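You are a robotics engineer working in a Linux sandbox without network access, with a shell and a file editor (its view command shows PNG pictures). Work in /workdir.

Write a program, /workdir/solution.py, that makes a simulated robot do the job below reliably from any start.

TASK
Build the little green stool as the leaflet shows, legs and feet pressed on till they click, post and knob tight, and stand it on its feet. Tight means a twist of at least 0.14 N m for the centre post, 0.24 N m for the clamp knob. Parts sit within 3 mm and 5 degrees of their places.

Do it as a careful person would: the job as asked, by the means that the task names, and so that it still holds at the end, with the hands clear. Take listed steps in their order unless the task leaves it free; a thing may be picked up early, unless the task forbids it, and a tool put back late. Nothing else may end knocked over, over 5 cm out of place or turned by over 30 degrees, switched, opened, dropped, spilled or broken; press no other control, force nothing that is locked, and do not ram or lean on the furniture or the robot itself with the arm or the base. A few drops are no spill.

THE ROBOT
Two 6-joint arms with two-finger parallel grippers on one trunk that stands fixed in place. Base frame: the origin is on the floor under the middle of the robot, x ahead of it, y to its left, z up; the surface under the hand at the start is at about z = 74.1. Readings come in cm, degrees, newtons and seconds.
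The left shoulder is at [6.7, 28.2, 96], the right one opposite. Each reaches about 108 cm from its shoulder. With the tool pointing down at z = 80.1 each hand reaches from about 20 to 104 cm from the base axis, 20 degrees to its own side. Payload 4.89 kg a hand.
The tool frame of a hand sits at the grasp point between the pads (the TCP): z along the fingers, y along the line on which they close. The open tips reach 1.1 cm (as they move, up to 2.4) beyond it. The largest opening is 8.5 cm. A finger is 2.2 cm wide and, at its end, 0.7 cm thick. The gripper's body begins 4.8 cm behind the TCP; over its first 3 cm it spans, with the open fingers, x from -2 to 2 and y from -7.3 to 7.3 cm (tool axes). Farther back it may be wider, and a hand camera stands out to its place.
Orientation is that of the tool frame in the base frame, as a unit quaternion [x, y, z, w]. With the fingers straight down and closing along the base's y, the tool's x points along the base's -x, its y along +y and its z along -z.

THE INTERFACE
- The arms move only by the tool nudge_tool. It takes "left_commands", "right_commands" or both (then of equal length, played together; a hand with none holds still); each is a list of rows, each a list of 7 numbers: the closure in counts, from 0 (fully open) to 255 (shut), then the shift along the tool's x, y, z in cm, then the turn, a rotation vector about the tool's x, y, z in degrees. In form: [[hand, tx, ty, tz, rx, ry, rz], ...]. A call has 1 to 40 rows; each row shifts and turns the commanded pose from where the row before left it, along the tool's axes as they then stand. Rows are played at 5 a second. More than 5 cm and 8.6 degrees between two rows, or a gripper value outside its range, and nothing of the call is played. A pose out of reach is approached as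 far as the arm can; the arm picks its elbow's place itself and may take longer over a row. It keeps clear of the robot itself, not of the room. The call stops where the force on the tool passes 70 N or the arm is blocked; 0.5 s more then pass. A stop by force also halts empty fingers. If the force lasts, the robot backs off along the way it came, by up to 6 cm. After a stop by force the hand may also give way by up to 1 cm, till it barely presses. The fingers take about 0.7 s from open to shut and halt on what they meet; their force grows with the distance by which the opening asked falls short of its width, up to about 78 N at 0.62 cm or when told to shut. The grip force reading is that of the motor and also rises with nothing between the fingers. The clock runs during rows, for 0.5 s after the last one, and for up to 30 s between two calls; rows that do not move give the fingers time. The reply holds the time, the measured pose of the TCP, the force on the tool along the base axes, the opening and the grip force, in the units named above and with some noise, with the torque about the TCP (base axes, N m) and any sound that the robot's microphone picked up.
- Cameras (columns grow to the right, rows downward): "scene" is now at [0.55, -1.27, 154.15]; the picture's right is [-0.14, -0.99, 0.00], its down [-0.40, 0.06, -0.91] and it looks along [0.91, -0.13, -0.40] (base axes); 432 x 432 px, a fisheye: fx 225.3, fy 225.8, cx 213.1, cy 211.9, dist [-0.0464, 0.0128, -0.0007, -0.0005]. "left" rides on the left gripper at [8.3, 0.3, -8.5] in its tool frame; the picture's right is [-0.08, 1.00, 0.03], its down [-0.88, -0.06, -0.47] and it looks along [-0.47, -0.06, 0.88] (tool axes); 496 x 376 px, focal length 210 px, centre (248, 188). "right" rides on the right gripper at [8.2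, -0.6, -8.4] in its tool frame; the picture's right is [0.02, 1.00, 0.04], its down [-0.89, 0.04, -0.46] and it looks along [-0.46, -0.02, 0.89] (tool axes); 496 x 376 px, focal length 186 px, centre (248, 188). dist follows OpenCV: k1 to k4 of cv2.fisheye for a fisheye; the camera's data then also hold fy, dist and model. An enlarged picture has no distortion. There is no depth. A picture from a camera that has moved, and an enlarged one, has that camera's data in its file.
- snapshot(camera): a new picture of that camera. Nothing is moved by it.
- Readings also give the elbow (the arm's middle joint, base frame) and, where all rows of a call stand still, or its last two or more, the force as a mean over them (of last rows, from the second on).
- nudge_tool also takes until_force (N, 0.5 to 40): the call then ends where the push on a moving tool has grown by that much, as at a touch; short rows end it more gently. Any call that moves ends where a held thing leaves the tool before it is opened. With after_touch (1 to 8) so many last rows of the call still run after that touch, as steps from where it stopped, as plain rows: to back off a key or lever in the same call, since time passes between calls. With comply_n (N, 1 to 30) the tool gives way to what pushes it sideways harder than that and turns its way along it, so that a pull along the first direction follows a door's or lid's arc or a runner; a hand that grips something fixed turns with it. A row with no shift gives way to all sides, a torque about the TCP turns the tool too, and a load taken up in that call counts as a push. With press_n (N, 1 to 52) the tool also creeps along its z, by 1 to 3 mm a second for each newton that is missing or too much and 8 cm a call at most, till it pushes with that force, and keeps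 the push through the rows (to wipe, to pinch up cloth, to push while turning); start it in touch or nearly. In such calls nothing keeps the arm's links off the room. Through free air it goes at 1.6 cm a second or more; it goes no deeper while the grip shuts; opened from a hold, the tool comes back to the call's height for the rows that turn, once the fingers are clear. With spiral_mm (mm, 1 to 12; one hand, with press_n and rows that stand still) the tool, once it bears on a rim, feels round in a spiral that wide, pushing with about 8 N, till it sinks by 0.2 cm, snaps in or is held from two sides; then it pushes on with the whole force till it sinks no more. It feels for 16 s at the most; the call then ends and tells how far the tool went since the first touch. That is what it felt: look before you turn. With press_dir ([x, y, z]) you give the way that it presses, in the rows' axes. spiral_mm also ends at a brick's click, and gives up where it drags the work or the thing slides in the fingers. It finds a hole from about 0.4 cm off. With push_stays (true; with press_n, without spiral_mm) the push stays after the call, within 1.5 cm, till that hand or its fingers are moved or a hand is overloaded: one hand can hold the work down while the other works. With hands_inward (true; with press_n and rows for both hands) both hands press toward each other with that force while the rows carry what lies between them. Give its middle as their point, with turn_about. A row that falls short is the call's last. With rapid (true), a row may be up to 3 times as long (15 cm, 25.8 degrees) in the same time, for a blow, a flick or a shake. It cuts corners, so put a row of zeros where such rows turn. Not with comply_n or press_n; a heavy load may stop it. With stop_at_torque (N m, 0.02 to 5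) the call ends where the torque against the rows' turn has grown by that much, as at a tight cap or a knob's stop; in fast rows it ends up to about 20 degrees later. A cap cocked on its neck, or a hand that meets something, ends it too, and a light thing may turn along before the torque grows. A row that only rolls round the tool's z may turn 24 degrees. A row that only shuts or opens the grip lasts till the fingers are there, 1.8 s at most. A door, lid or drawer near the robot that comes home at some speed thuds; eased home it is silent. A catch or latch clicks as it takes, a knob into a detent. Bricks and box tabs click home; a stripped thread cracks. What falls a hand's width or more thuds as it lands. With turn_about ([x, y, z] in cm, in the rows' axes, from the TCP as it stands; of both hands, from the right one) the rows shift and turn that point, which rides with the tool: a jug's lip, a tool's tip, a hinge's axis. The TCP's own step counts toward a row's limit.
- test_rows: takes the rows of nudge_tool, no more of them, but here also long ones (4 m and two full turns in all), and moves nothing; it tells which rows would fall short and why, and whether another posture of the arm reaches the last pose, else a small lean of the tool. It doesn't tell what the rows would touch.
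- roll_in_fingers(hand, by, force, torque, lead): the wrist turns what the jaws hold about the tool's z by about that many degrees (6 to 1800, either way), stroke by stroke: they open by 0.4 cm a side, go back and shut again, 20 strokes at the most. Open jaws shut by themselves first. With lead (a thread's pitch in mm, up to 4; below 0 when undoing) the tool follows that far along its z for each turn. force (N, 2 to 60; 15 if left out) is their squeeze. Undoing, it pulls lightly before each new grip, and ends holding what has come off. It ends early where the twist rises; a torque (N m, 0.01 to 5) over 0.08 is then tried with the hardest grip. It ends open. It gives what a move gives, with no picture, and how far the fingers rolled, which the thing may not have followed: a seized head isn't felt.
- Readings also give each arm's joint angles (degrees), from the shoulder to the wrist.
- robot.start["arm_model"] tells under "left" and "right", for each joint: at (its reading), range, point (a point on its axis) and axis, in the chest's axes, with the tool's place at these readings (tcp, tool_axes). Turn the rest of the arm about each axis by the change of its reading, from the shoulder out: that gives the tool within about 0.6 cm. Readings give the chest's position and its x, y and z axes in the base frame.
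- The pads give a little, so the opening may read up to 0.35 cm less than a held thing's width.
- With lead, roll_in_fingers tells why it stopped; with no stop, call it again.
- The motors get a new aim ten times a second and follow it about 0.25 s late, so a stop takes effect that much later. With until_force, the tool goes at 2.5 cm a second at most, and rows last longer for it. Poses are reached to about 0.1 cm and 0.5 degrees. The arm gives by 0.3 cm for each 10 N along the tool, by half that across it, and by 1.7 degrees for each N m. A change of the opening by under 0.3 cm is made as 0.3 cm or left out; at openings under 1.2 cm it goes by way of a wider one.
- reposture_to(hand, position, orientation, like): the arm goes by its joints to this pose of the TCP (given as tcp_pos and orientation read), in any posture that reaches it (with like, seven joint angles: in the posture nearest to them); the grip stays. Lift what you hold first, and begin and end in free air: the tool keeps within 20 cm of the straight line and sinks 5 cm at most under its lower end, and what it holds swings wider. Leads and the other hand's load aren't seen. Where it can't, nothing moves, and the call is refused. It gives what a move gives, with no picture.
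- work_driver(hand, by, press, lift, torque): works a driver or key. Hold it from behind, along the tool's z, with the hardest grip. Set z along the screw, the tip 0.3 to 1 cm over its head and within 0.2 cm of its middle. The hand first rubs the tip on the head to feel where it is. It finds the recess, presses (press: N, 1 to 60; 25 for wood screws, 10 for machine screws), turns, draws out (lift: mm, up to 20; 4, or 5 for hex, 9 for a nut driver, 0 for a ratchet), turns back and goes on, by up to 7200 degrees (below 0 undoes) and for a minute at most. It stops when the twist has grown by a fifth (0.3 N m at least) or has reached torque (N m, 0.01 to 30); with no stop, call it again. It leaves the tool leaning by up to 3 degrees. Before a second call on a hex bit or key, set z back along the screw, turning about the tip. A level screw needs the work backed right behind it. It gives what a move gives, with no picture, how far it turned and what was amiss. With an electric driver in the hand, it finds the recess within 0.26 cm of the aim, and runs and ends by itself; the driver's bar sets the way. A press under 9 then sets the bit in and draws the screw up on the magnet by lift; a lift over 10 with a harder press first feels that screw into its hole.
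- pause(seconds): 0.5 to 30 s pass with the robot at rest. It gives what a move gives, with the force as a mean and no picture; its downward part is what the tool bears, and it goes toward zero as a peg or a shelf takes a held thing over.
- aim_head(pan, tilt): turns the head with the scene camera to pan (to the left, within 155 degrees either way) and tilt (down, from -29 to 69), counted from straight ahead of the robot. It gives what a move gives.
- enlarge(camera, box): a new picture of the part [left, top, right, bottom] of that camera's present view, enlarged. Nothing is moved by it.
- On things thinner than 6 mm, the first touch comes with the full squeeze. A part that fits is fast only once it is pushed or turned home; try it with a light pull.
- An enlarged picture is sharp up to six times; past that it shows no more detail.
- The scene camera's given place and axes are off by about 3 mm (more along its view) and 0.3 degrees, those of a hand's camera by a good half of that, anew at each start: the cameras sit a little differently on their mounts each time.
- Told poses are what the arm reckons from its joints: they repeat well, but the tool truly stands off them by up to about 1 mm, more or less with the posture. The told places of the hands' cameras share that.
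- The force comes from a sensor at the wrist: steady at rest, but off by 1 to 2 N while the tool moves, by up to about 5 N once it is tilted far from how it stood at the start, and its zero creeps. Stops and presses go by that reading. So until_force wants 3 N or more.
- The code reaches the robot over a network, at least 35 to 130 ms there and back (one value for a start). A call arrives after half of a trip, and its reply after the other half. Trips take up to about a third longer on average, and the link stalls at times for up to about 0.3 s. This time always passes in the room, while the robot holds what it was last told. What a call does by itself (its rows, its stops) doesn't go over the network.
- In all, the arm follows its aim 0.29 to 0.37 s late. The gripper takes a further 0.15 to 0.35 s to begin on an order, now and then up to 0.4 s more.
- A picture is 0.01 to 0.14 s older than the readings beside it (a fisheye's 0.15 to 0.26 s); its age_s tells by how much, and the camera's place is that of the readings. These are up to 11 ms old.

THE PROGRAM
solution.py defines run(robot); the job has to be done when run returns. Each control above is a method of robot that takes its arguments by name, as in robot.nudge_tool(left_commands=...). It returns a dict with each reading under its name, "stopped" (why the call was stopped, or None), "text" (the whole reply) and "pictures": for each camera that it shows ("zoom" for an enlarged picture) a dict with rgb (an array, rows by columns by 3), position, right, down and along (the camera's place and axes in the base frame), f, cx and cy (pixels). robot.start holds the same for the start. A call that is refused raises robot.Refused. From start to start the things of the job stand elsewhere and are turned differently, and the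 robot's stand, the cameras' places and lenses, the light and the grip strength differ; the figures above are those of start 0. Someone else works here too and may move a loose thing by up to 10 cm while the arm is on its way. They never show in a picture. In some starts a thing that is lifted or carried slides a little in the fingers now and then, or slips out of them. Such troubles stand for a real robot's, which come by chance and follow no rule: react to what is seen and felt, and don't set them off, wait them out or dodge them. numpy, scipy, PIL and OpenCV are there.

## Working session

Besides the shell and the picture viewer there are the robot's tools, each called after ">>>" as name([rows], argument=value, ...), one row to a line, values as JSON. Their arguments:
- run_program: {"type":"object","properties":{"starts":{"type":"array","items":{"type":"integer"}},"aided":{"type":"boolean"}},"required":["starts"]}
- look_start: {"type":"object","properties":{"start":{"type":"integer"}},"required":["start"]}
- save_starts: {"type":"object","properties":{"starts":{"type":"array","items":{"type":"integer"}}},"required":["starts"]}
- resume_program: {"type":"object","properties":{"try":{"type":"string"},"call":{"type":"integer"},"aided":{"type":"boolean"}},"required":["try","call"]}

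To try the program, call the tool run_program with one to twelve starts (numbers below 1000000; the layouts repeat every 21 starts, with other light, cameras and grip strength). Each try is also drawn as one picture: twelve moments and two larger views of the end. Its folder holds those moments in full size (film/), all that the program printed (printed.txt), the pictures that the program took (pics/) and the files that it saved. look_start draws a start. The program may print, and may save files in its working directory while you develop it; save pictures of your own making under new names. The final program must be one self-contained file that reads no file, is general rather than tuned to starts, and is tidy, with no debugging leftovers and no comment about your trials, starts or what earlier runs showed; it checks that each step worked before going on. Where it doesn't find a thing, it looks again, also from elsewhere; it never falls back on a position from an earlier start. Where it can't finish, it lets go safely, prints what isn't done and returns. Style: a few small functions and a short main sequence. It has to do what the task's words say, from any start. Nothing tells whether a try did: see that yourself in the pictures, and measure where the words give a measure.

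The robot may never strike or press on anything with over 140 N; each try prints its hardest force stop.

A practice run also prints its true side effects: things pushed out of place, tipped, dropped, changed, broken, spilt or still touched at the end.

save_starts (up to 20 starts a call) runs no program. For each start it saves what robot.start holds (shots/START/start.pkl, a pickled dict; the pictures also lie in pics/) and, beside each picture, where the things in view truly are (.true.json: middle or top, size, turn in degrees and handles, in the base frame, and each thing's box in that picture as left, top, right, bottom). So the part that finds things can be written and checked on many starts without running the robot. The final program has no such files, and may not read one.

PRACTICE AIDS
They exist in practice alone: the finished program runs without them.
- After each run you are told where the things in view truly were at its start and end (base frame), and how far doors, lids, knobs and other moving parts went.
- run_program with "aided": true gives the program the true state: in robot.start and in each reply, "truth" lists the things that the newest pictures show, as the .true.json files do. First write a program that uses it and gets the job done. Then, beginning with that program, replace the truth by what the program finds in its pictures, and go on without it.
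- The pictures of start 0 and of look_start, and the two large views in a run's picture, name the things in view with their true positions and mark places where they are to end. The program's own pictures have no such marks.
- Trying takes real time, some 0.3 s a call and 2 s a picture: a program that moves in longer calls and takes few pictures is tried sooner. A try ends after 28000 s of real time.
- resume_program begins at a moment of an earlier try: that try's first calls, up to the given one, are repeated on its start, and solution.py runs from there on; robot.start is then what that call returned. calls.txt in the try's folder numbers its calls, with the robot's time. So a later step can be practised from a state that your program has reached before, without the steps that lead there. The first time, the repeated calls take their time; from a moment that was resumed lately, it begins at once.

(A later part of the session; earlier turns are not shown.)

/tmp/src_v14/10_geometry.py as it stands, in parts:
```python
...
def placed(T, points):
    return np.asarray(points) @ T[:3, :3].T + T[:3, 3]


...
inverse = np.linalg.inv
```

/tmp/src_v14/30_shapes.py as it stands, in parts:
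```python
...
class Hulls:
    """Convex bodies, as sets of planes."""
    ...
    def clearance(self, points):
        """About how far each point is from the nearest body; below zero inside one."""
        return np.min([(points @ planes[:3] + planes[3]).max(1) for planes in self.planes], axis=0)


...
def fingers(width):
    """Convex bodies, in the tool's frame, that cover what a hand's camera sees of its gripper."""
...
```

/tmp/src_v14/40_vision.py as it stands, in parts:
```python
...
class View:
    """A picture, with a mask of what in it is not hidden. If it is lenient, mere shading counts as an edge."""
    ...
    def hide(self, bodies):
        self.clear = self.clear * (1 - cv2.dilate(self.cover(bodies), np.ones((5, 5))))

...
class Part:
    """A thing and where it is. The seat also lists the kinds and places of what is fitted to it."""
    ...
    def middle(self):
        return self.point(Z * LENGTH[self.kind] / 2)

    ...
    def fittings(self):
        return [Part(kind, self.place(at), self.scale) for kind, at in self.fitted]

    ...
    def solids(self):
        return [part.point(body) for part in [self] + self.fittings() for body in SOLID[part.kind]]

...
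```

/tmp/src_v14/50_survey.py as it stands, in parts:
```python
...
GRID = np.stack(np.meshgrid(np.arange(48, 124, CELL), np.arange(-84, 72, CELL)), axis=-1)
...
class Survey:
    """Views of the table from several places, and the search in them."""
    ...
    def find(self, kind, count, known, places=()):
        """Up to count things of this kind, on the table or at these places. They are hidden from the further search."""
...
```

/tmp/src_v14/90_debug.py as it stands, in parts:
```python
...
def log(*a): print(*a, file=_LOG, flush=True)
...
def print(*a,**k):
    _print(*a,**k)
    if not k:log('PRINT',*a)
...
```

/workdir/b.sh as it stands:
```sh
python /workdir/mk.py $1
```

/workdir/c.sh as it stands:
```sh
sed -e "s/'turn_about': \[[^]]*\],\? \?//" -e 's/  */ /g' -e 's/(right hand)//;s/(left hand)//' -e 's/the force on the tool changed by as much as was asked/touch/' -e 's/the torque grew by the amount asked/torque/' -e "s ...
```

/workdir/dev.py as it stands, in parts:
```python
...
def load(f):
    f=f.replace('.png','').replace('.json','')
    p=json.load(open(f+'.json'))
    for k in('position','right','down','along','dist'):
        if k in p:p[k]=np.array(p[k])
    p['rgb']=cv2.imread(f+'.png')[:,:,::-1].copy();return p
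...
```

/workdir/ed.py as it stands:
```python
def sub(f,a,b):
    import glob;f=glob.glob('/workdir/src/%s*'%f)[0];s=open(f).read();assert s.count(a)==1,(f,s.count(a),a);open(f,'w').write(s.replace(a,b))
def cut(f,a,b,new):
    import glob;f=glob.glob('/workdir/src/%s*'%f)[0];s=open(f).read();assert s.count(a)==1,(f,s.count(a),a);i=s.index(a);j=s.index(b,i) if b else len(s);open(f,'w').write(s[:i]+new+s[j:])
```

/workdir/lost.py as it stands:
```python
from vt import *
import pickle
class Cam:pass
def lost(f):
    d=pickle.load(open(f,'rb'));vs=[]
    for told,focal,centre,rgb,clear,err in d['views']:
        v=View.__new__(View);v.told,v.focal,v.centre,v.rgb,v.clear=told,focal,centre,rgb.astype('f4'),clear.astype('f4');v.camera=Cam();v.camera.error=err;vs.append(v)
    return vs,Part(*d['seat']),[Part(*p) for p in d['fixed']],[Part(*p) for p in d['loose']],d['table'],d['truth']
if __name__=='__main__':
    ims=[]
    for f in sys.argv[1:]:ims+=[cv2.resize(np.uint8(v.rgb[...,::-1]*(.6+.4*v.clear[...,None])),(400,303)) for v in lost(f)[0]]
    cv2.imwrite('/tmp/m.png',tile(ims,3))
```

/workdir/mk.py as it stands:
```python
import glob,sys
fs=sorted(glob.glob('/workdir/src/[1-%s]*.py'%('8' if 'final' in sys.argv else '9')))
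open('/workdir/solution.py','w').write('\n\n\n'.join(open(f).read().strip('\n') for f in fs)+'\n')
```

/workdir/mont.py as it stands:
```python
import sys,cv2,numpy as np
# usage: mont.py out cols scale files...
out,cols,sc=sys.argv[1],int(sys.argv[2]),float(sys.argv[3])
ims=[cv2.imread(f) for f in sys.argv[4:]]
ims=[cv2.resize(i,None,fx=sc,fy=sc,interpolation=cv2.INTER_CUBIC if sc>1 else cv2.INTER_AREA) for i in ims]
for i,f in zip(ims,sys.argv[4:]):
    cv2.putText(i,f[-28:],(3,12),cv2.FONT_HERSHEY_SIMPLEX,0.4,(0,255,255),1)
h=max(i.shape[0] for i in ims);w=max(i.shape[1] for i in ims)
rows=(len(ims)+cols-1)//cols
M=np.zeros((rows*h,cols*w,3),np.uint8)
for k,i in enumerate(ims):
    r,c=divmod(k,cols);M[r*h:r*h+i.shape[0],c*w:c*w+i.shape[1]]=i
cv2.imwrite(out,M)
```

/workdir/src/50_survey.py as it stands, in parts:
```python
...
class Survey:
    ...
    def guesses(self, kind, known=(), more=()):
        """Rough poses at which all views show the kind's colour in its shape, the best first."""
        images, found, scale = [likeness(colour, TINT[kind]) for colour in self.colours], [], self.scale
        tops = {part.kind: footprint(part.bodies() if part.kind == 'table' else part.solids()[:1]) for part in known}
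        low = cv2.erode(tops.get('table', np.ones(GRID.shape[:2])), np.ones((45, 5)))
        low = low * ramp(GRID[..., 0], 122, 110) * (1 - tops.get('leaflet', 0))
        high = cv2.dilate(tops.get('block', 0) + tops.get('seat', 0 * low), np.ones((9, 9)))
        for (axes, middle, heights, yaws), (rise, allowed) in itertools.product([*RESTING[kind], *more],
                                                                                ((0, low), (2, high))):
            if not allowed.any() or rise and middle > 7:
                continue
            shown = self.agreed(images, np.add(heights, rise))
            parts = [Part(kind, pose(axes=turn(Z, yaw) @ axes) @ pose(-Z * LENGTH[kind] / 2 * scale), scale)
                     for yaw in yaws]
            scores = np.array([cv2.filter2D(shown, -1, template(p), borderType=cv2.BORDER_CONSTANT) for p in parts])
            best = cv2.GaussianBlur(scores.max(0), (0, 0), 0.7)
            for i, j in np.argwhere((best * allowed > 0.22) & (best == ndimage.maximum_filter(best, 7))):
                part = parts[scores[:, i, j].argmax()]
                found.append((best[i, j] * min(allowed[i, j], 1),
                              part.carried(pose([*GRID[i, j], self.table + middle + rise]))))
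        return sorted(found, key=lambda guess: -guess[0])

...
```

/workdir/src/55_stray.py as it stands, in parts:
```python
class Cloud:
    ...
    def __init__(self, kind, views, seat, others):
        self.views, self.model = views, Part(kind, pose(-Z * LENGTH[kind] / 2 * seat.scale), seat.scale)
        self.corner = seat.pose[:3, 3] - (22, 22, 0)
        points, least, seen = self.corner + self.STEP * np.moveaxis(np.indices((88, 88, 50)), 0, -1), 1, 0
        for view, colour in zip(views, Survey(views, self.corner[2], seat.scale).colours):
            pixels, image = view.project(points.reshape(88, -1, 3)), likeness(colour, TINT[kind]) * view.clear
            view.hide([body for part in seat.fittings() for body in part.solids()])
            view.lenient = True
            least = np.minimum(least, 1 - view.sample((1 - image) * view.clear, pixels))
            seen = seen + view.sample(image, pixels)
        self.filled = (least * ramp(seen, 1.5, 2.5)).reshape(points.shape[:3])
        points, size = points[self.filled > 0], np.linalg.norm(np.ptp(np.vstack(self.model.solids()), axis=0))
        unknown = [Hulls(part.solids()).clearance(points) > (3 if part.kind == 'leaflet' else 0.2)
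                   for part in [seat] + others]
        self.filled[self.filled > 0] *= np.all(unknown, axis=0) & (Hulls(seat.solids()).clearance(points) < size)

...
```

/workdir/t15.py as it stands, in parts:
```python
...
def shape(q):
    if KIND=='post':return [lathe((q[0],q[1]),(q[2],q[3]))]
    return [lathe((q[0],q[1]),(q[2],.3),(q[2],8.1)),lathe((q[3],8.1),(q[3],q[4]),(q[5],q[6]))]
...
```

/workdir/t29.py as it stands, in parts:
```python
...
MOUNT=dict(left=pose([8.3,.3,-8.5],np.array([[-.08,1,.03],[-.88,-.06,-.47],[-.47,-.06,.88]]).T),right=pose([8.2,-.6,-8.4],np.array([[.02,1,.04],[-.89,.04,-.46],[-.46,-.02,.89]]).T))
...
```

```bash
cd /workdir && awk '/#525 /{n++} n>=1' runs/072_start159/log.txt | grep '^     foot' | sh c.sh | head -20; ls runs/072_start159/v05*; python mont.py /tmp/m.png 1 0.7 runs/072_start159/v0533_survey.jpg runs/072_start159/v0547_stray.jpg $(ls runs/072_start159/v05[6-9]*_stray.jpg | head -1); cat t25.py
```

```text
 foot [ 74.58 -27.09 75.55] ax[ 0.05 -0.02 1. ] q0.53
 foot [ 74.58 -27.1 75.53] ax[ 0.03 -0.02 1. ] q0.60
 foot [ 74.63 -27.09 75.49] ax[ 0. -0.02 1. ] q0.59
 foot [ 74.58 -27.09 75.55] ax[ 0.05 -0.02 1. ] q0.54
 foot [ 74.6 -27.1 75.51] ax[ 0.03 -0.02 1. ] q0.60
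 foot [ 74.63 -27.09 75.49] ax[ 0.01 -0.03 1. ] q0.58
 foot [ 74.57 -27.1 75.55] ax[ 0.05 -0.02 1. ] q0.54
 foot [ 74.59 -27.11 75.52] ax[ 0.03 -0.02 1. ] q0.59
runs/072_start159/v0513_seen.jpg
runs/072_start159/v0524_load.jpg
runs/072_start159/v0533_survey.jpg
runs/072_start159/v0547_stray.jpg
runs/072_start159/v0556_load.jpg
runs/072_start159/v0565_survey.jpg
runs/072_start159/v0579_stray.jpg
from lost import *
import re,os
seen=set()
for f in sorted(glob.glob('runs/0[45]*/lost*.pkl'),reverse=True):
    d=os.path.dirname(f);n=int(f[-8:-4]);L=open(d+'/log.txt').read().split('\n')
    i=[k for k,l in enumerate(L) if l.startswith('  #%d '%n)][0];old=L[i+1]
    vs,seat,fixed,_,table,_=lost(f)
    key=(d,seat.due,old[:16])
    if key in seen:continue
    seen.add(key)
    r=Cloud(seat.due,vs,seat,fixed).find()
    print(d[5:],n,seat.due,re.sub(' +',' ',old)[6:40],old[-5:],'->',r and (r.middle,round(r.quality,2),hemmed_in(r,seat)),flush=True)
    if len(seen)>24:break
```

View /tmp/m.png

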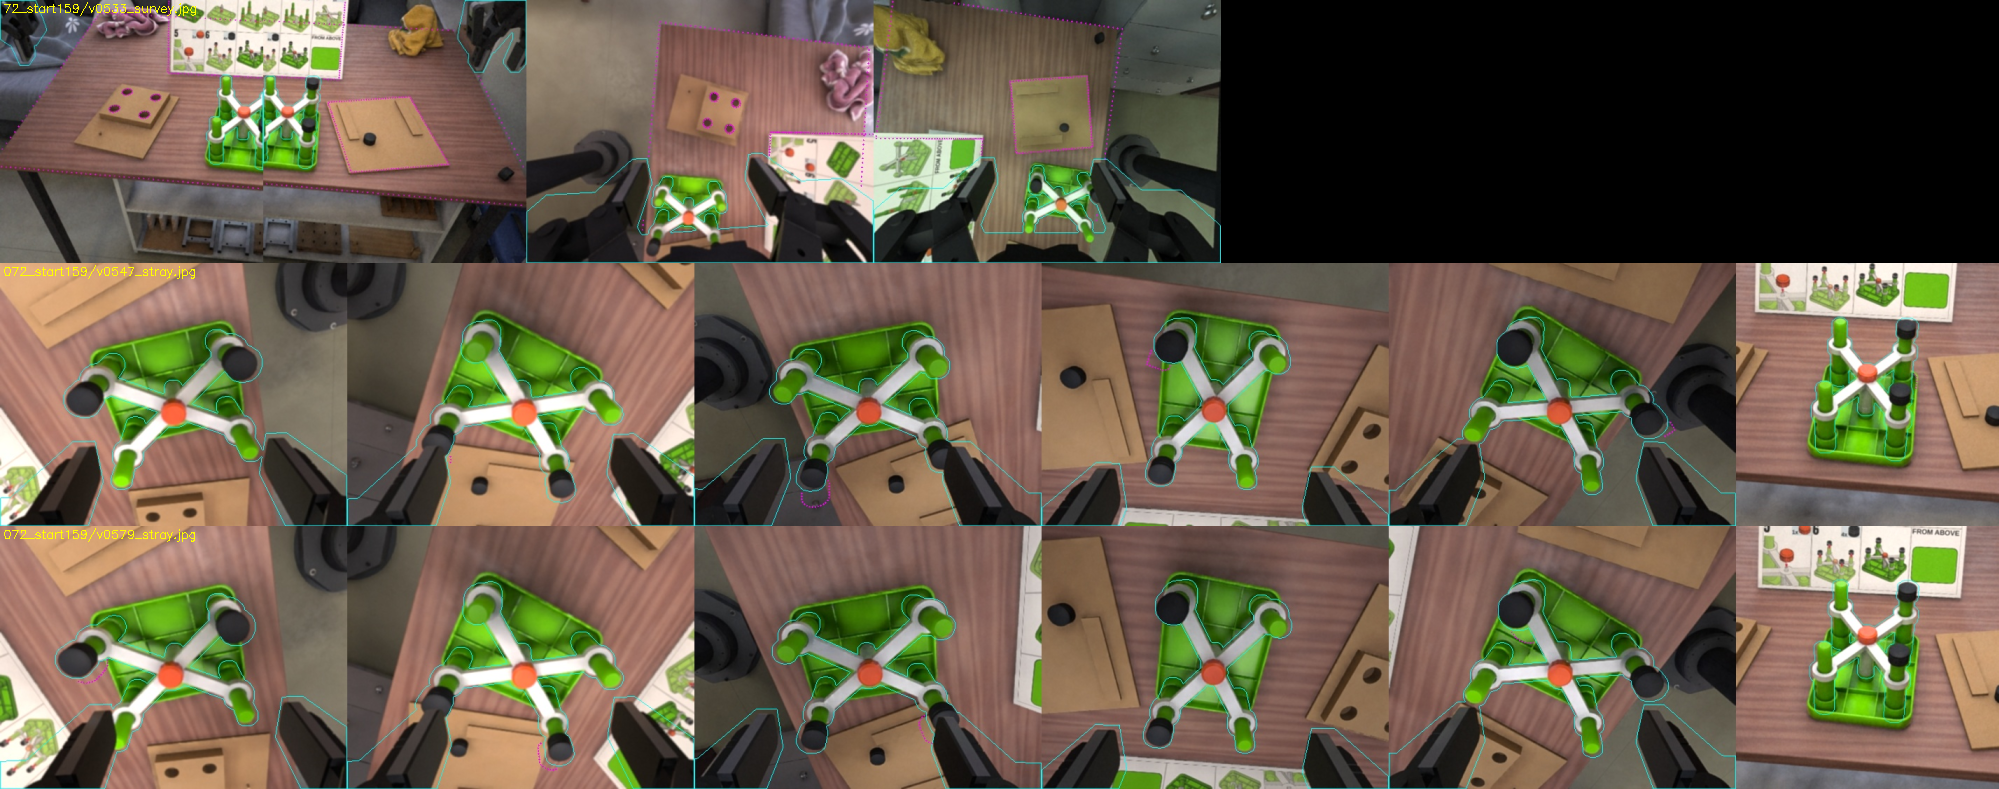

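```bash
cd /workdir && python - <<'E'
from ed import *
sub('50','''        low = cv2.erode(tops.get('table', np.ones(GRID.shape[:2])), np.ones((45, 5)))
        low = low * ramp''','''        low = sum(cv2.erode(tops.get('table', np.ones(GRID.shape[:2])), np.ones((rows, 5))) / 2 for rows in (1, 45))
        low = low * ramp''')
sub('55','''        unknown = [Hulls(part.solids()).clearance(points) > (3 if part.kind == 'leaflet' else 0.2)
                   for part in [seat] + others]
''','''        unknown = [Hulls(part.solids()).clearance(points) > (3 if part.kind in ('leaflet', 'foot') else 0.2)
                   for part in [seat] + seat.fittings() + others]
''')
E
sh b.sh final; cat t29.py lost.py; ls runs/072_start159/pics | tail -3;  ls runs/072_start159/state* runs/072_start159/lost* | tail -12
```

```text
from vt import *
import pickle,re,os,vt
MOUNT=dict(left=pose([8.3,.3,-8.5],np.array([[-.08,1,.03],[-.88,-.06,-.47],[-.47,-.06,.88]]).T),right=pose([8.2,-.6,-8.4],np.array([[.02,1,.04],[-.89,.04,-.46],[-.46,-.02,.89]]).T))
def survey_of(r):
    fs=sorted(glob.glob(r+'/state*.pkl'))
    if len(fs)<2 or 'state0004' not in fs[0]:return
    for f in fs:
        d=pickle.load(open(f,'rb'))
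        if d['calibrated']:break
    else:return
    n=int(f[-8:-4]);L=open(r+'/log.txt').read().splitlines()
    shots=[(int(m[1]),m[2]) for l in L for m in [re.match(r'  #(\d+) (?:enlarge|snapshot) (\w+)',l)] if m]
    pics=[f for f in sorted(glob.glob(r+'/pics/*.png')) if '/000_' not in f]
    if len(pics)!=len(shots):return
    sel=[(c,p) for (k,c),p in zip(shots,pics) if k<=n][-4:];views=[]
    for c,p in sel:
        class C:error=d['err'][('scene','left','right').index(c)]
        v=View(load(p[:-4]),C);views.append(v)
        if c!='scene':
            for _ in range(1):v.hide([placed(v.told@inverse(MOUNT[c]),b) for b in fingers(8.5)])
            v.clear=cv2.erode(v.clear,np.ones((15,15)))
    return d,views
if __name__=='__main__':
  old=likeness
  def new(colour,tint):
    if tint is DARK:return ramp(cv2.morphologyEx(colour@tint,cv2.MORPH_TOPHAT,np.ones((31,31))),0.3,0.8)
    return old(colour,tint)
  for r in sorted(glob.glob(sys.argv[1])):
    s=survey_of(r)
    if not s:continue
    d,views=s;fixed=[Part(*p) for p in d['fixed']];seat=Part(*d['seat']);S=Survey(views,d['table'],seat.scale);S.hide([seat,fixed[0]]);out=[]
    for vt.likeness in (new,):
        g=S.guesses('block',[fixed[1]]);b=S.find('block',1,[fixed[1]])
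        out.append(f"{[round(float(x[0]),2) for x in g[:2]]} "+(f"{placed(inverse(fixed[1].pose),b[0].middle)[:2].round(1)} {heading(b[0].pose[:3,0]):.0f} q{b[0].quality:.2f}" if b else 'NONE'))
    print(r[5:],*out,sep=' | ',flush=True)
from vt import *
import pickle
class Cam:pass
def lost(f):
    d=pickle.load(open(f,'rb'));vs=[]
    for told,focal,centre,rgb,clear,err in d['views']:
        v=View.__new__(View);v.told,v.focal,v.centre,v.rgb,v.clear=told,focal,centre,rgb.astype('f4'),clear.astype('f4');v.camera=Cam();v.camera.error=err;vs.append(v)
    return vs,Part(*d['seat']),[Part(*p) for p in d['fixed']],[Part(*p) for p in d['loose']],d['table'],d['truth']
if __name__=='__main__':
    ims=[]
    for f in sys.argv[1:]:ims+=[cv2.resize(np.uint8(v.rgb[...,::-1]*(.6+.4*v.clear[...,None])),(400,303)) for v in lost(f)[0]]
    cv2.imwrite('/tmp/m.png',tile(ims,3))
843_zoom.png
845_zoom.json
845_zoom.png
runs/072_start159/state0630.pkl
runs/072_start159/state0652.pkl
runs/072_start159/state0661.pkl
runs/072_start159/state0683.pkl
runs/072_start159/state0692.pkl
runs/072_start159/state0714.pkl
runs/072_start159/state0728.pkl
runs/072_start159/state0750.pkl
runs/072_start159/state0764.pkl
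runs/072_start159/state0786.pkl
runs/072_start159/state0800.pkl
runs/072_start159/state0804.pkl
```

```bash
cd /workdir && cat > t35.py <<'E'
# surveys after calibration: ask for one part too many, list what is found in the table's side margins
from t29 import *
def surveys(r):
    L=open(r+'/log.txt').read().splitlines()
    shots=[(int(m[1]),m[2]) for l in L for m in [re.match(r'  #(\d+) (?:enlarge|snapshot) (\w+)',l)] if m]
    pics=sorted([f for f in glob.glob(r+'/pics/*.png') if '/000_' not in f],key=lambda f:int(os.path.basename(f).split('_')[0]))
    if len(pics)!=len(shots):return
    for i,l in enumerate(L):
        if l.startswith('SURVEY'):
            n=int(re.match(r'  #(\d+)',L[i-1])[1]);fs=[f for f in sorted(glob.glob(r+'/state*.pkl')) if int(f[-8:-4])>=n]
            if not fs or int(fs[0][-8:-4])>n+16 or n<35:continue
            d=pickle.load(open(fs[0],'rb'));views=[]
            for c,p in [(c,p) for (k,c),p in zip(shots,pics) if k<=n][-4:]:
                class C:error=d['err'][('scene','left','right').index(c)]
                v=View(load(p[:-4]),C);views.append(v)
                if c!='scene':
                    v.hide([placed(v.told@inverse(MOUNT[c]),b) for b in fingers(8.5)]);v.clear=cv2.erode(v.clear,np.ones((15,15)))
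            yield n,d,views
if __name__=='__main__':
  cnt=0
  for r in sorted(glob.glob(sys.argv[1])):
    for n,d,views in surveys(r):
        fixed=[Part(*p) for p in d['fixed']];seat=Part(*d['seat']);S=Survey(views,d['table'],seat.scale);cnt+=1
        S.hide([seat,fixed[0]]+seat.fittings()+[Part(*p) for p in d['loose']])
        for kind in ('post','foot'):
            for p in S.find(kind,1,fixed+[seat]):print(r[14:],n,kind,p.middle.round(1),placed(inverse(fixed[1].pose),p.middle)[:2].round(0),'q%.2f'%p.quality,flush=True)
  print(cnt)
E
(python t35.py 'runs/05[78]_*' > /tmp/a.txt &  python t35.py 'runs/072_*' > /tmp/b.txt; wait); cat /tmp/a.txt /tmp/b.txt; sed -i "s/runs\/0\[45\]\*/runs\/0[4-9]*/" t25.py; python t25.py 2>&1 | grep foot
```

```text
118 40 post [57.  45.8 75.7] [ 1. 53.] q0.11
119 40 foot [110.1  70.9  75.7] [55. 56.] q0.10
125 41 post [66.  14.  75.9] [10. 20.] q0.27
125 75 post [85.3 29.3 75.3] [30. 34.] q0.23
125 590 post [63.9 15.8 75.4] [ 8. 22.] q0.31
125 613 post [63.9 15.8 75.4] [ 8. 22.] q0.32
136 41 foot [ 61.9 -83.7  77. ] [ 13. -62.] q0.10
136 559 post [72.3 40.4 76.8] [10. 62.] q0.11
136 582 foot [ 61.9 -83.7  77.1] [ 13. -62.] q0.10
89
153 511 post [110.3 -33.   76.7] [ 48. -23.] q0.29
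153 635 post [110.2 -33.   76.7] [ 48. -23.] q0.25
153 658 post [110.3 -33.   76.6] [ 48. -23.] q0.25
156 40 post [59.2 37.6 76.1] [ 2. 55.] q0.15
156 570 post [59.1 37.3 76. ] [ 2. 55.] q0.12
156 593 post [59.1 37.5 76.1] [ 2. 55.] q0.13
159 533 foot [ 62.9 -58.8  75.4] [  8. -56.] q0.23
159 565 post [111.1 -23.9  77.4] [ 53. -16.] q0.12
159 565 foot [ 62.9 -58.9  75.5] [  8. -56.] q0.23
159 602 foot [ 62.9 -58.9  75.4] [  8. -56.] q0.25
159 638 foot [ 62.9 -58.9  75.4] [  8. -56.] q0.24
159 669 post [114.3 -24.4  79.1] [ 56. -17.] q0.15
159 669 foot [ 62.9 -58.9  75.4] [  8. -56.] q0.23
159 700 foot [ 62.9 -58.9  75.4] [  8. -56.] q0.25
159 736 foot [ 62.9 -58.9  75.4] [  8. -56.] q0.24
159 772 post [111.5 -23.7  79.2] [ 53. -16.] q0.10
159 772 foot [ 62.9 -58.9  75.3] [  8. -56.] q0.23
160 40 post [62.9 13.3 75.3] [ 4. 19.] q0.11
160 567 post [60.5 13.  75. ] [ 1. 19.] q0.10
160 590 post [60.5 12.8 75. ] [ 1. 18.] q0.12
52
072_start159 786 foot foot [86.32 -9.74 89.2 ] ax[ 0.06  q0.20 -> None
072_start159 750 foot foot [86.25 -9.92 89.59] ax[ 0.01  q0.20 -> None
072_start159 683 foot foot [86.16 -9.77 89.24] ax[ 0.17  q0.21 -> None
072_start159 652 foot foot [ 85.48 -10.53 89.18] ax[ 0.0 q0.18 -> None
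072_start159 547 foot foot [67.47 -9.93 89.43] ax[ 0.38  q0.27 -> (array([65.44, -7.49, 84.31]), np.float64(0.29), np.False_)
053_start86 714 foot foot [ 85.97 -15.24 75.98] ax[ 0.8 q0.89 -> (array([ 85.97, -15.24,  75.97]), np.float64(0.89), np.True_)
053_start86 593 foot foot [ 65.83 -21.39 75.74] ax[ 0.0 q0.79 -> (array([ 65.83, -21.39,  75.73]), np.float64(0.79), np.False_)
053_start103 615 foot foot [84.53 5.53 89.1 ] ax[ 0.01 0 q0.85 -> (array([84.53,  5.53, 89.11]), np.float64(0.85), np.False_)
```

```bash
cd /workdir && python t25.py 2>&1 | grep -v foot | sed 's/np.float64//;s/np\.//;s/array//' | sh c.sh 170
```

```text
056_start110 578 leg None None -> None
053_start87 209 post post [105.98 -29.56 74.91] ax[ 0.1 q0.53 -> (([79.77, -0.72, 74.9 ]), (0.6), True_)
053_start84 163 post post [70.3 -8.24 76.88] ax[-1. -0. q0.82 -> (([70.3 , -8.24, 76.88]), (0.82), False_)
051_start82 477 leg None None -> None
051_start75 301 post post [ 88.39 -24.44 74.7 ] ax[-0.6 q0.45 -> (([ 85.05, -23.41, 77.75]), (0.44), False_)
051_start75 272 post post [ 87.61 -25.02 73.28] ax[-0.5 q0.45 -> (([ 87.6 , -25.02, 73.29]), (0.45), False_)
051_start75 159 post post [ 84.31 -23.27 77.78] ax[-0.7 q0.41 -> (([ 84.31, -23.27, 77.78]), (0.41), False_)
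051_start71 370 brace brace [ 81.47 -16.99 75.86] ax[ 0. q0.76 -> (([ 81.48, -17.04, 76.25]), (0.76), False_)
048_start61 216 leg leg [83.58 -4.93 75.87] ax[ 0.56 0 t90/0 -> None
048_start61 188 leg leg [84.92 -6.64 75.91] ax[ 0.09 - t89/0 -> None
048_start61 160 leg leg [85.25 -6.76 75.89] ax[ 0.05 - t89/0 -> None
048_start61 134 leg None None -> None
048_start61 80 leg leg [86.24 -6.55 75.83] ax[ 0.01 - t89/0 -> None
048_start61 26 leg leg [87.34 -6.71 75.88] ax[-0.03 - t89/0 -> None
042_start68 136 post post [78.8 1.36 76.17] ax[ 0.88 -0 3/103 -> (([78.8 , 1.36, 76.17]), (0.74), False_)
042_start62 101 post post [78.15 -6.04 76.83] ax[ 0.95 80/80 -> (([78.15, -6.03, 76.84]), (0.76), False_)
042_start61 402 leg leg [83.3 -7.18 75.8 ] ax[ 0.17 -0 t89/0 -> None
```

```bash
cd /workdir && for s in 150 154 157 158; do echo "--- $s"; grep -B11 'PRINT.*missed' runs/072_start$s/log.txt | sh c.sh 130 | tail -n 11; done; for s in 152 153; do echo "--- $s"; grep -B9 'PRINT.*fingers met' runs/072_start$s/log.txt | sh c.sh 130; done
```

```text
--- 150
 #45 t82 L7 [78.57, 0.44, 84.1] F[-0.3, 0.8, 0.3] Mz0.03 op6.53/0 q7=-133
SEEN post [76.62 -0.81 74.92] ax[-0.81 -0.59 0. ] q0.95 q2 0.95 
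GRASP left post [77.69 -0.03 76.15] [-0. -0. -1.] w4.3 held [1.99 0. 1.24]
 #47 t85 L3 [77.7, -0.02, 83.64] F[0.0, 0.3, 0.4] Mz0.02 op4.32/0 q7=-123
 #48 t87 L3 [77.71, -0.02, 79.84] F[0.2, 0.0, 0.7] Mz0.02 op4.32/0 q7=-123
 #49 t90 {until_force: 5} L10 [77.71, -0.01, 76.13] F[-0.1, -0.3, 0.4] Mz0.03 op4.32/0 q7=-123
 #50 t91 L1 [77.71, -0.01, 76.12] F[0.0, -0.5, 0.7] Mz0.03 op2.84/0 q7=-123
 #51 t92 L1 [77.71, -0.01, 76.12] F[-0.1, -0.3, 0.4] Mz0.03 op2.52/0 q7=-123
 #52 t94 L1 [77.71, -0.01, 76.12] F[0.2, -0.6, 0.7] Mz0.02 op0.0/40 q7=-123
PRINT Mishap: the left hand missed the post.
--- 154
 #498 t878 R1 [78.02, -40.9, 77.36] F[0.1, -0.7, 0.7] Mz0.01 op2.95/0 q7=90
 #499 t879 R1 [78.02, -40.9, 77.36] F[0.1, -0.6, 0.8] Mz0.01 op2.95/0 q7=90
 #500 t881 R1 [78.02, -40.9, 77.36] F[0.2, -0.8, 0.8] Mz0.01 op2.67/0 q7=90
 #501 t882 R1 [78.02, -40.9, 77.36] F[0.0, -0.6, 0.6] Mz0.02 op2.67/0 q7=90
 #502 t883 R1 [78.02, -40.9, 77.36] F[0.1, -0.6, 0.5] Mz0.02 op2.65/0 q7=90
 #503 t884 R1 [78.02, -40.9, 77.36] F[-0.2, -0.6, 0.5] Mz0.01 op2.65/0 q7=90
 #504 t885 R1 [78.02, -40.9, 77.36] F[0.2, -0.5, 0.6] Mz0.01 op2.67/0 q7=90
 #505 t886 R1 [78.02, -40.91, 77.36] F[0.2, -0.5, 0.7] Mz0.02 op2.67/0 q7=90
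 #506 t886 R1 [78.02, -40.91, 77.36] F[0.1, -0.5, 0.7] Mz0.01 op2.67/0 q7=90
 #507 t888 R1 [78.02, -40.9, 77.36] F[-0.1, -0.7, 0.6] Mz0.01 op2.67/0 q7=90
PRINT Mishap: the right hand missed the foot.
--- 157
 #168 t289 L2 [85.28, 21.99, 84.82] F[0.4, 0.5, 0.2] Mz-0.01 op4.76/0 q7=4
 #169 t290 L3 [85.29, 21.99, 81.11] F[-0.3, 0.1, -0.2] Mz-0.01 op4.76/0 q7=3
 #170 t292 {until_force: 5} L10 [85.35, 21.91, 79.28] F[-0.2, 0.3, -0.3] Mz0.01 op4.76/0 q7=4 stopped in row 7 : touch
 #171 t294 L4 [85.36, 21.92, 79.48] F[0.1, 0.4, -0.4] Mz0.0 op4.76/0 q7=4
 #172 t296 L1 [85.37, 21.92, 79.48] F[-0.2, 0.3, 0.3] Mz0.0 op3.28/0 q7=4
 #173 t297 L1 [85.37, 21.93, 79.48] F[-0.2, 0.2, -0.4] Mz0.0 op4.76/0 q7=4
 #174 t299 {until_force: 9} L8 [85.33, 21.99, 77.32] F[-0.4, -0.1, 0.6] Mz0.0 op4.8/0 q7=3
 #175 t300 L1 [85.33, 21.99, 77.32] F[-0.4, -0.4, 0.7] Mz0.0 op3.2/0 q7=3
 #176 t302 L1 [85.33, 21.99, 77.32] F[-0.3, 0.0, 0.9] Mz0.01 op2.89/0 q7=3
 #177 t303 L1 [85.33, 21.99, 77.32] F[-0.4, -0.2, 0.6] Mz0.01 op0.0/27 q7=3
PRINT Mishap: the left hand missed the leg.
--- 158
 #353 t610 L4 [68.02, 37.76, 85.55] F[0.2, -0.1, 0.2] Mz-0.01 op6.5/0 q7=-10
SEEN knob [67.72 37.32 76.31] ax[-0.03 0.02 1. ] q0.94 q2 0.94 hole 0.01 -1.00
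GRASP left knob [67.67 37.35 77.98] [ 0.03 -0.02 -1. ] w5.2 held [ 0. -0. 2.61]
 #355 t612 L2 [67.45, 37.51, 85.55] F[0.4, 0.2, 0.0] Mz-0.02 op5.21/0 q7=-9
 #356 t613 L3 [67.62, 37.52, 81.6] F[0.5, -0.1, 0.5] Mz-0.01 op5.17/0 q7=-9
 #357 t616 {until_force: 5} L10 [67.66, 37.32, 77.99] F[0.4, 0.2, 0.3] Mz0.0 op5.17/0 q7=-9
 #358 t618 L1 [67.66, 37.32, 77.99] F[0.1, -0.1, 0.3] Mz0.0 op3.76/0 q7=-9
 #359 t619 L1 [67.66, 37.32, 77.99] F[0.1, 0.2, 0.1] Mz0.0 op3.5/0 q7=-9
 #360 t620 L1 [67.66, 37.32, 77.99] F[0.2, -0.1, 0.3] Mz0.0 op0.0/50 q7=-9
PRINT Mishap: the left hand missed the knob.
--- 152
GRASP left post [71.85 32.91 77.02] [-0. -0.02 -1. ] w4.3 held [3.26 0. 1.23]
 #61 t108 L3 [71.94, 33.08, 84.53] F[0.0, -0.4, -0.5] Mz-0.01 op4.33/0 q7=75
 #62 t109 L3 [71.83, 32.97, 80.75] F[-0.6, 0.2, 0.4] Mz0.0 op4.33/0 q7=74
 #63 t111 {until_force: 5} L10 [71.89, 32.87, 78.33] F[-0.6, -0.1, 0.3] Mz-0.01 op4.33/0 q7=74 stopped in row 9 : touch
 #64 t113 L4 [71.89, 32.89, 78.55] F[-0.3, 0.2, -0.2] Mz-0.02 op4.33/0 q7=74
 #65 t114 L1 [71.89, 32.89, 78.55] F[0.1, 0.2, -0.3] Mz0.0 op2.84/0 q7=75
 #66 t115 L1 [71.89, 32.89, 78.55] F[-0.1, 0.5, -0.5] Mz0.0 op4.33/0 q7=75
 #67 t117 {until_force: 9} L6 [71.85, 32.94, 78.27] F[-0.3, 0.2, 0.3] Mz0.0 op4.33/0 q7=75 stopped in row 4 : touch
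 #68 t119 L7 [71.83, 33.05, 84.54] F[0.0, 0.3, -0.7] Mz-0.02 op4.33/0 q7=74
PRINT Mishap: the fingers met something beside the post.
--
GRASP left post [72.16 31.96 77.2 ] [-0.04 -0.21 -0.98] w4.3 held [1.93 0. 1.7 ]
 #82 t148 L3 [72.44, 33.58, 84.63] F[0.3, 0.0, 0.0] Mz-0.05 op4.33/0 q7=70
 #83 t149 L3 [72.36, 32.75, 80.76] F[-0.1, 0.4, 0.7] Mz-0.03 op4.33/0 q7=70
 #84 t152 {until_force: 5} L10 [72.19, 32.21, 78.41] F[-0.4, -0.1, 0.8] Mz-0.05 op4.33/0 q7=71 stopped in row 9 : touch
 #85 t153 L4 [72.22, 32.23, 78.63] F[0.0, 0.4, -0.2] Mz-0.06 op4.33/0 q7=71
 #86 t155 L1 [72.23, 32.23, 78.63] F[-0.6, 0.4, -0.1] Mz-0.04 op2.84/0 q7=71
 #87 t156 L1 [72.23, 32.23, 78.63] F[-0.5, 0.3, 0.1] Mz-0.04 op4.33/0 q7=71
 #88 t157 {until_force: 9} L5 [72.21, 32.19, 78.39] F[-0.6, -0.2, 0.7] Mz-0.04 op4.33/0 q7=71 stopped in row 4 : touch
 #89 t159 L7 [72.52, 33.59, 84.5] F[-0.8, 0.3, -0.1] Mz-0.05 op4.33/0 q7=70
PRINT Mishap: the fingers met something beside the post.
--- 153
GRASP left post [77.23 21.92 77.7 ] [-0.01 0. -1. ] w4.3 held [1.13 0. 1.23]
 #62 t112 L2 [77.26, 21.81, 85.22] F[0.5, 0.7, 0.3] Mz0.01 op4.32/0 q7=149
 #63 t113 L3 [77.21, 21.9, 81.39] F[-0.2, 1.0, 0.1] Mz0.02 op4.32/0 q7=148
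 #64 t115 {until_force: 5} L10 [77.2, 21.85, 80.15] F[-0.4, -0.2, 1.2] Mz0.02 op4.32/0 q7=148 stopped in row 6 : touch
 #65 t117 L4 [77.21, 21.93, 80.33] F[0.1, 0.2, -0.4] Mz0.01 op4.32/0 q7=149
 #66 t118 L1 [77.21, 21.91, 80.4] F[0.5, -0.5, 2.1] Mz0.01 op2.83/0 q7=148
 #67 t120 L1 [77.2, 21.92, 80.3] F[-0.1, 0.4, -0.4] Mz0.01 op4.36/0 q7=148
 #68 t121 {until_force: 9} L9 [77.22, 21.89, 79.95] F[-0.4, -0.1, 2.1] Mz0.0 op4.36/0 q7=148 stopped in row 5 : touch
 #69 t123 L6 [77.29, 21.9, 85.21] F[0.1, -0.1, -0.6] Mz-0.01 op4.36/0 q7=149
PRINT Mishap: the fingers met something beside the post.
```

```bash
cd /workdir && grep -n "least_quality" src/*.py && cat b.sh && sed -n 1,200p src/55_stray.py
```

```text
src/55_stray.py:52:        least_merit, least_quality = (0.3, 0.45) if part.kind == 'leg' else (0.06, 0)
src/55_stray.py:53:        if score * part.quality > least_merit and part.quality > least_quality:
python /workdir/mk.py $1


class Cloud:
    """The space on and round the seat that shows a kind's colour from all sides, for finding what fell there."""

    STEP = 0.5

    def __init__(self, kind, views, seat, others):
        self.views, self.model = views, Part(kind, pose(-Z * LENGTH[kind] / 2 * seat.scale), seat.scale)
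        self.corner = seat.pose[:3, 3] - (22, 22, 0)
        points, least, seen = self.corner + self.STEP * np.moveaxis(np.indices((88, 88, 50)), 0, -1), 1, 0
        for view, colour in zip(views, Survey(views, self.corner[2], seat.scale).colours):
            pixels, image = view.project(points.reshape(88, -1, 3)), likeness(colour, TINT[kind]) * view.clear
            view.hide([body for part in seat.fittings() for body in part.solids()])
            view.lenient = True
            least = np.minimum(least, 1 - view.sample((1 - image) * view.clear, pixels))
            seen = seen + view.sample(image, pixels)
        self.filled = (least * ramp(seen, 1.5, 2.5)).reshape(points.shape[:3])
        points, size = points[self.filled > 0], np.linalg.norm(np.ptp(np.vstack(self.model.solids()), axis=0))
        unknown = [Hulls(part.solids()).clearance(points) > (3 if part.kind in ('leaflet', 'foot') else 0.2)
                   for part in [seat] + seat.fittings() + others]
        self.filled[self.filled > 0] *= np.all(unknown, axis=0) & (Hulls(seat.solids()).clearance(points) < size)

    def guesses(self):
        """Scores and poses at which the part's shape fills the cloud best, from a random search."""
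        random, model = np.random.default_rng(0), self.model
        spread = np.abs(np.vstack(model.solids())).max(0) + 1.5
        probes = random.uniform(-spread, spread, (3000, 3))
        depth = Hulls(model.solids()).clearance(probes)
        probes = np.vstack([probes[depth < -0.1][:100], probes[np.abs(depth - 1) < 0.4][:100]])

        def scores(places, turns):
            points = places[:, :, None] + Rotation.from_quat(turns).as_matrix() @ probes.T
            cells = np.moveaxis(points - self.corner[:, None], 1, 0) / self.STEP
            return ndimage.map_coordinates(self.filled, cells, order=1) @ np.repeat([0.01, -0.007], 100)

        cells = np.argwhere(self.filled >= self.filled.max() / 2)
        places, turns = self.corner + self.STEP * random.choice(cells, 20000), unit(random.normal(size=(20000, 4)))
        best = np.argsort(-scores(places, turns))[:40]
        for size in np.geomspace(1.5, 0.1, 14):
            places, turns = (np.repeat(old[best], 50, axis=0) for old in (places, turns))
            jolts = size * random.normal(size=(2000, 7)) * (np.arange(2000)[:, None] % 50 / 50)
            places, turns = places + jolts[:, :3], unit(turns + jolts[:, 3:] / spread.max())
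            rated = scores(places, turns)
            best = rated.reshape(40, 50).argmax(1) + 50 * np.arange(40)
        return [(rated[i], model.carried(pose(places[i], Rotation.from_quat(turns[i]).as_matrix()))) for i in best]

    def find(self):
        """The part, if it is there. A leg has the seat's colour, so its edges have to show well."""
        fitted = [(score, refined(part, self.views)) for score, part in self.guesses() if score > 0.12]
        score, part = max(fitted + [(0, self.model)], key=lambda pair: pair[0] * pair[1].quality ** 2)
        least_merit, least_quality = (0.3, 0.45) if part.kind == 'leg' else (0.06, 0)
        if score * part.quality > least_merit and part.quality > least_quality:
            return refined(part, self.views, 0.6)
        return None
```

```bash
cd /workdir && sed -i "s/else (0.06, 0)$/else (0.06, 0.33)/" src/55_stray.py && grep -n "least_merit, least_quality =" src/55_stray.py && sh b.sh final && python chk.py | head -1; awk 'length>120' src/[1-8]*.py; wc -l solution.py; python -c "import ast;ast.parse(open('solution.py').read())"; grep -n "open(\|pickle\|imwrite\|truth" solution.py; cp -r src /tmp/src_v15
```

```text
52:        least_merit, least_quality = (0.3, 0.45) if part.kind == 'leg' else (0.06, 0.33)
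unused globals {'run'}
1848 solution.py
```

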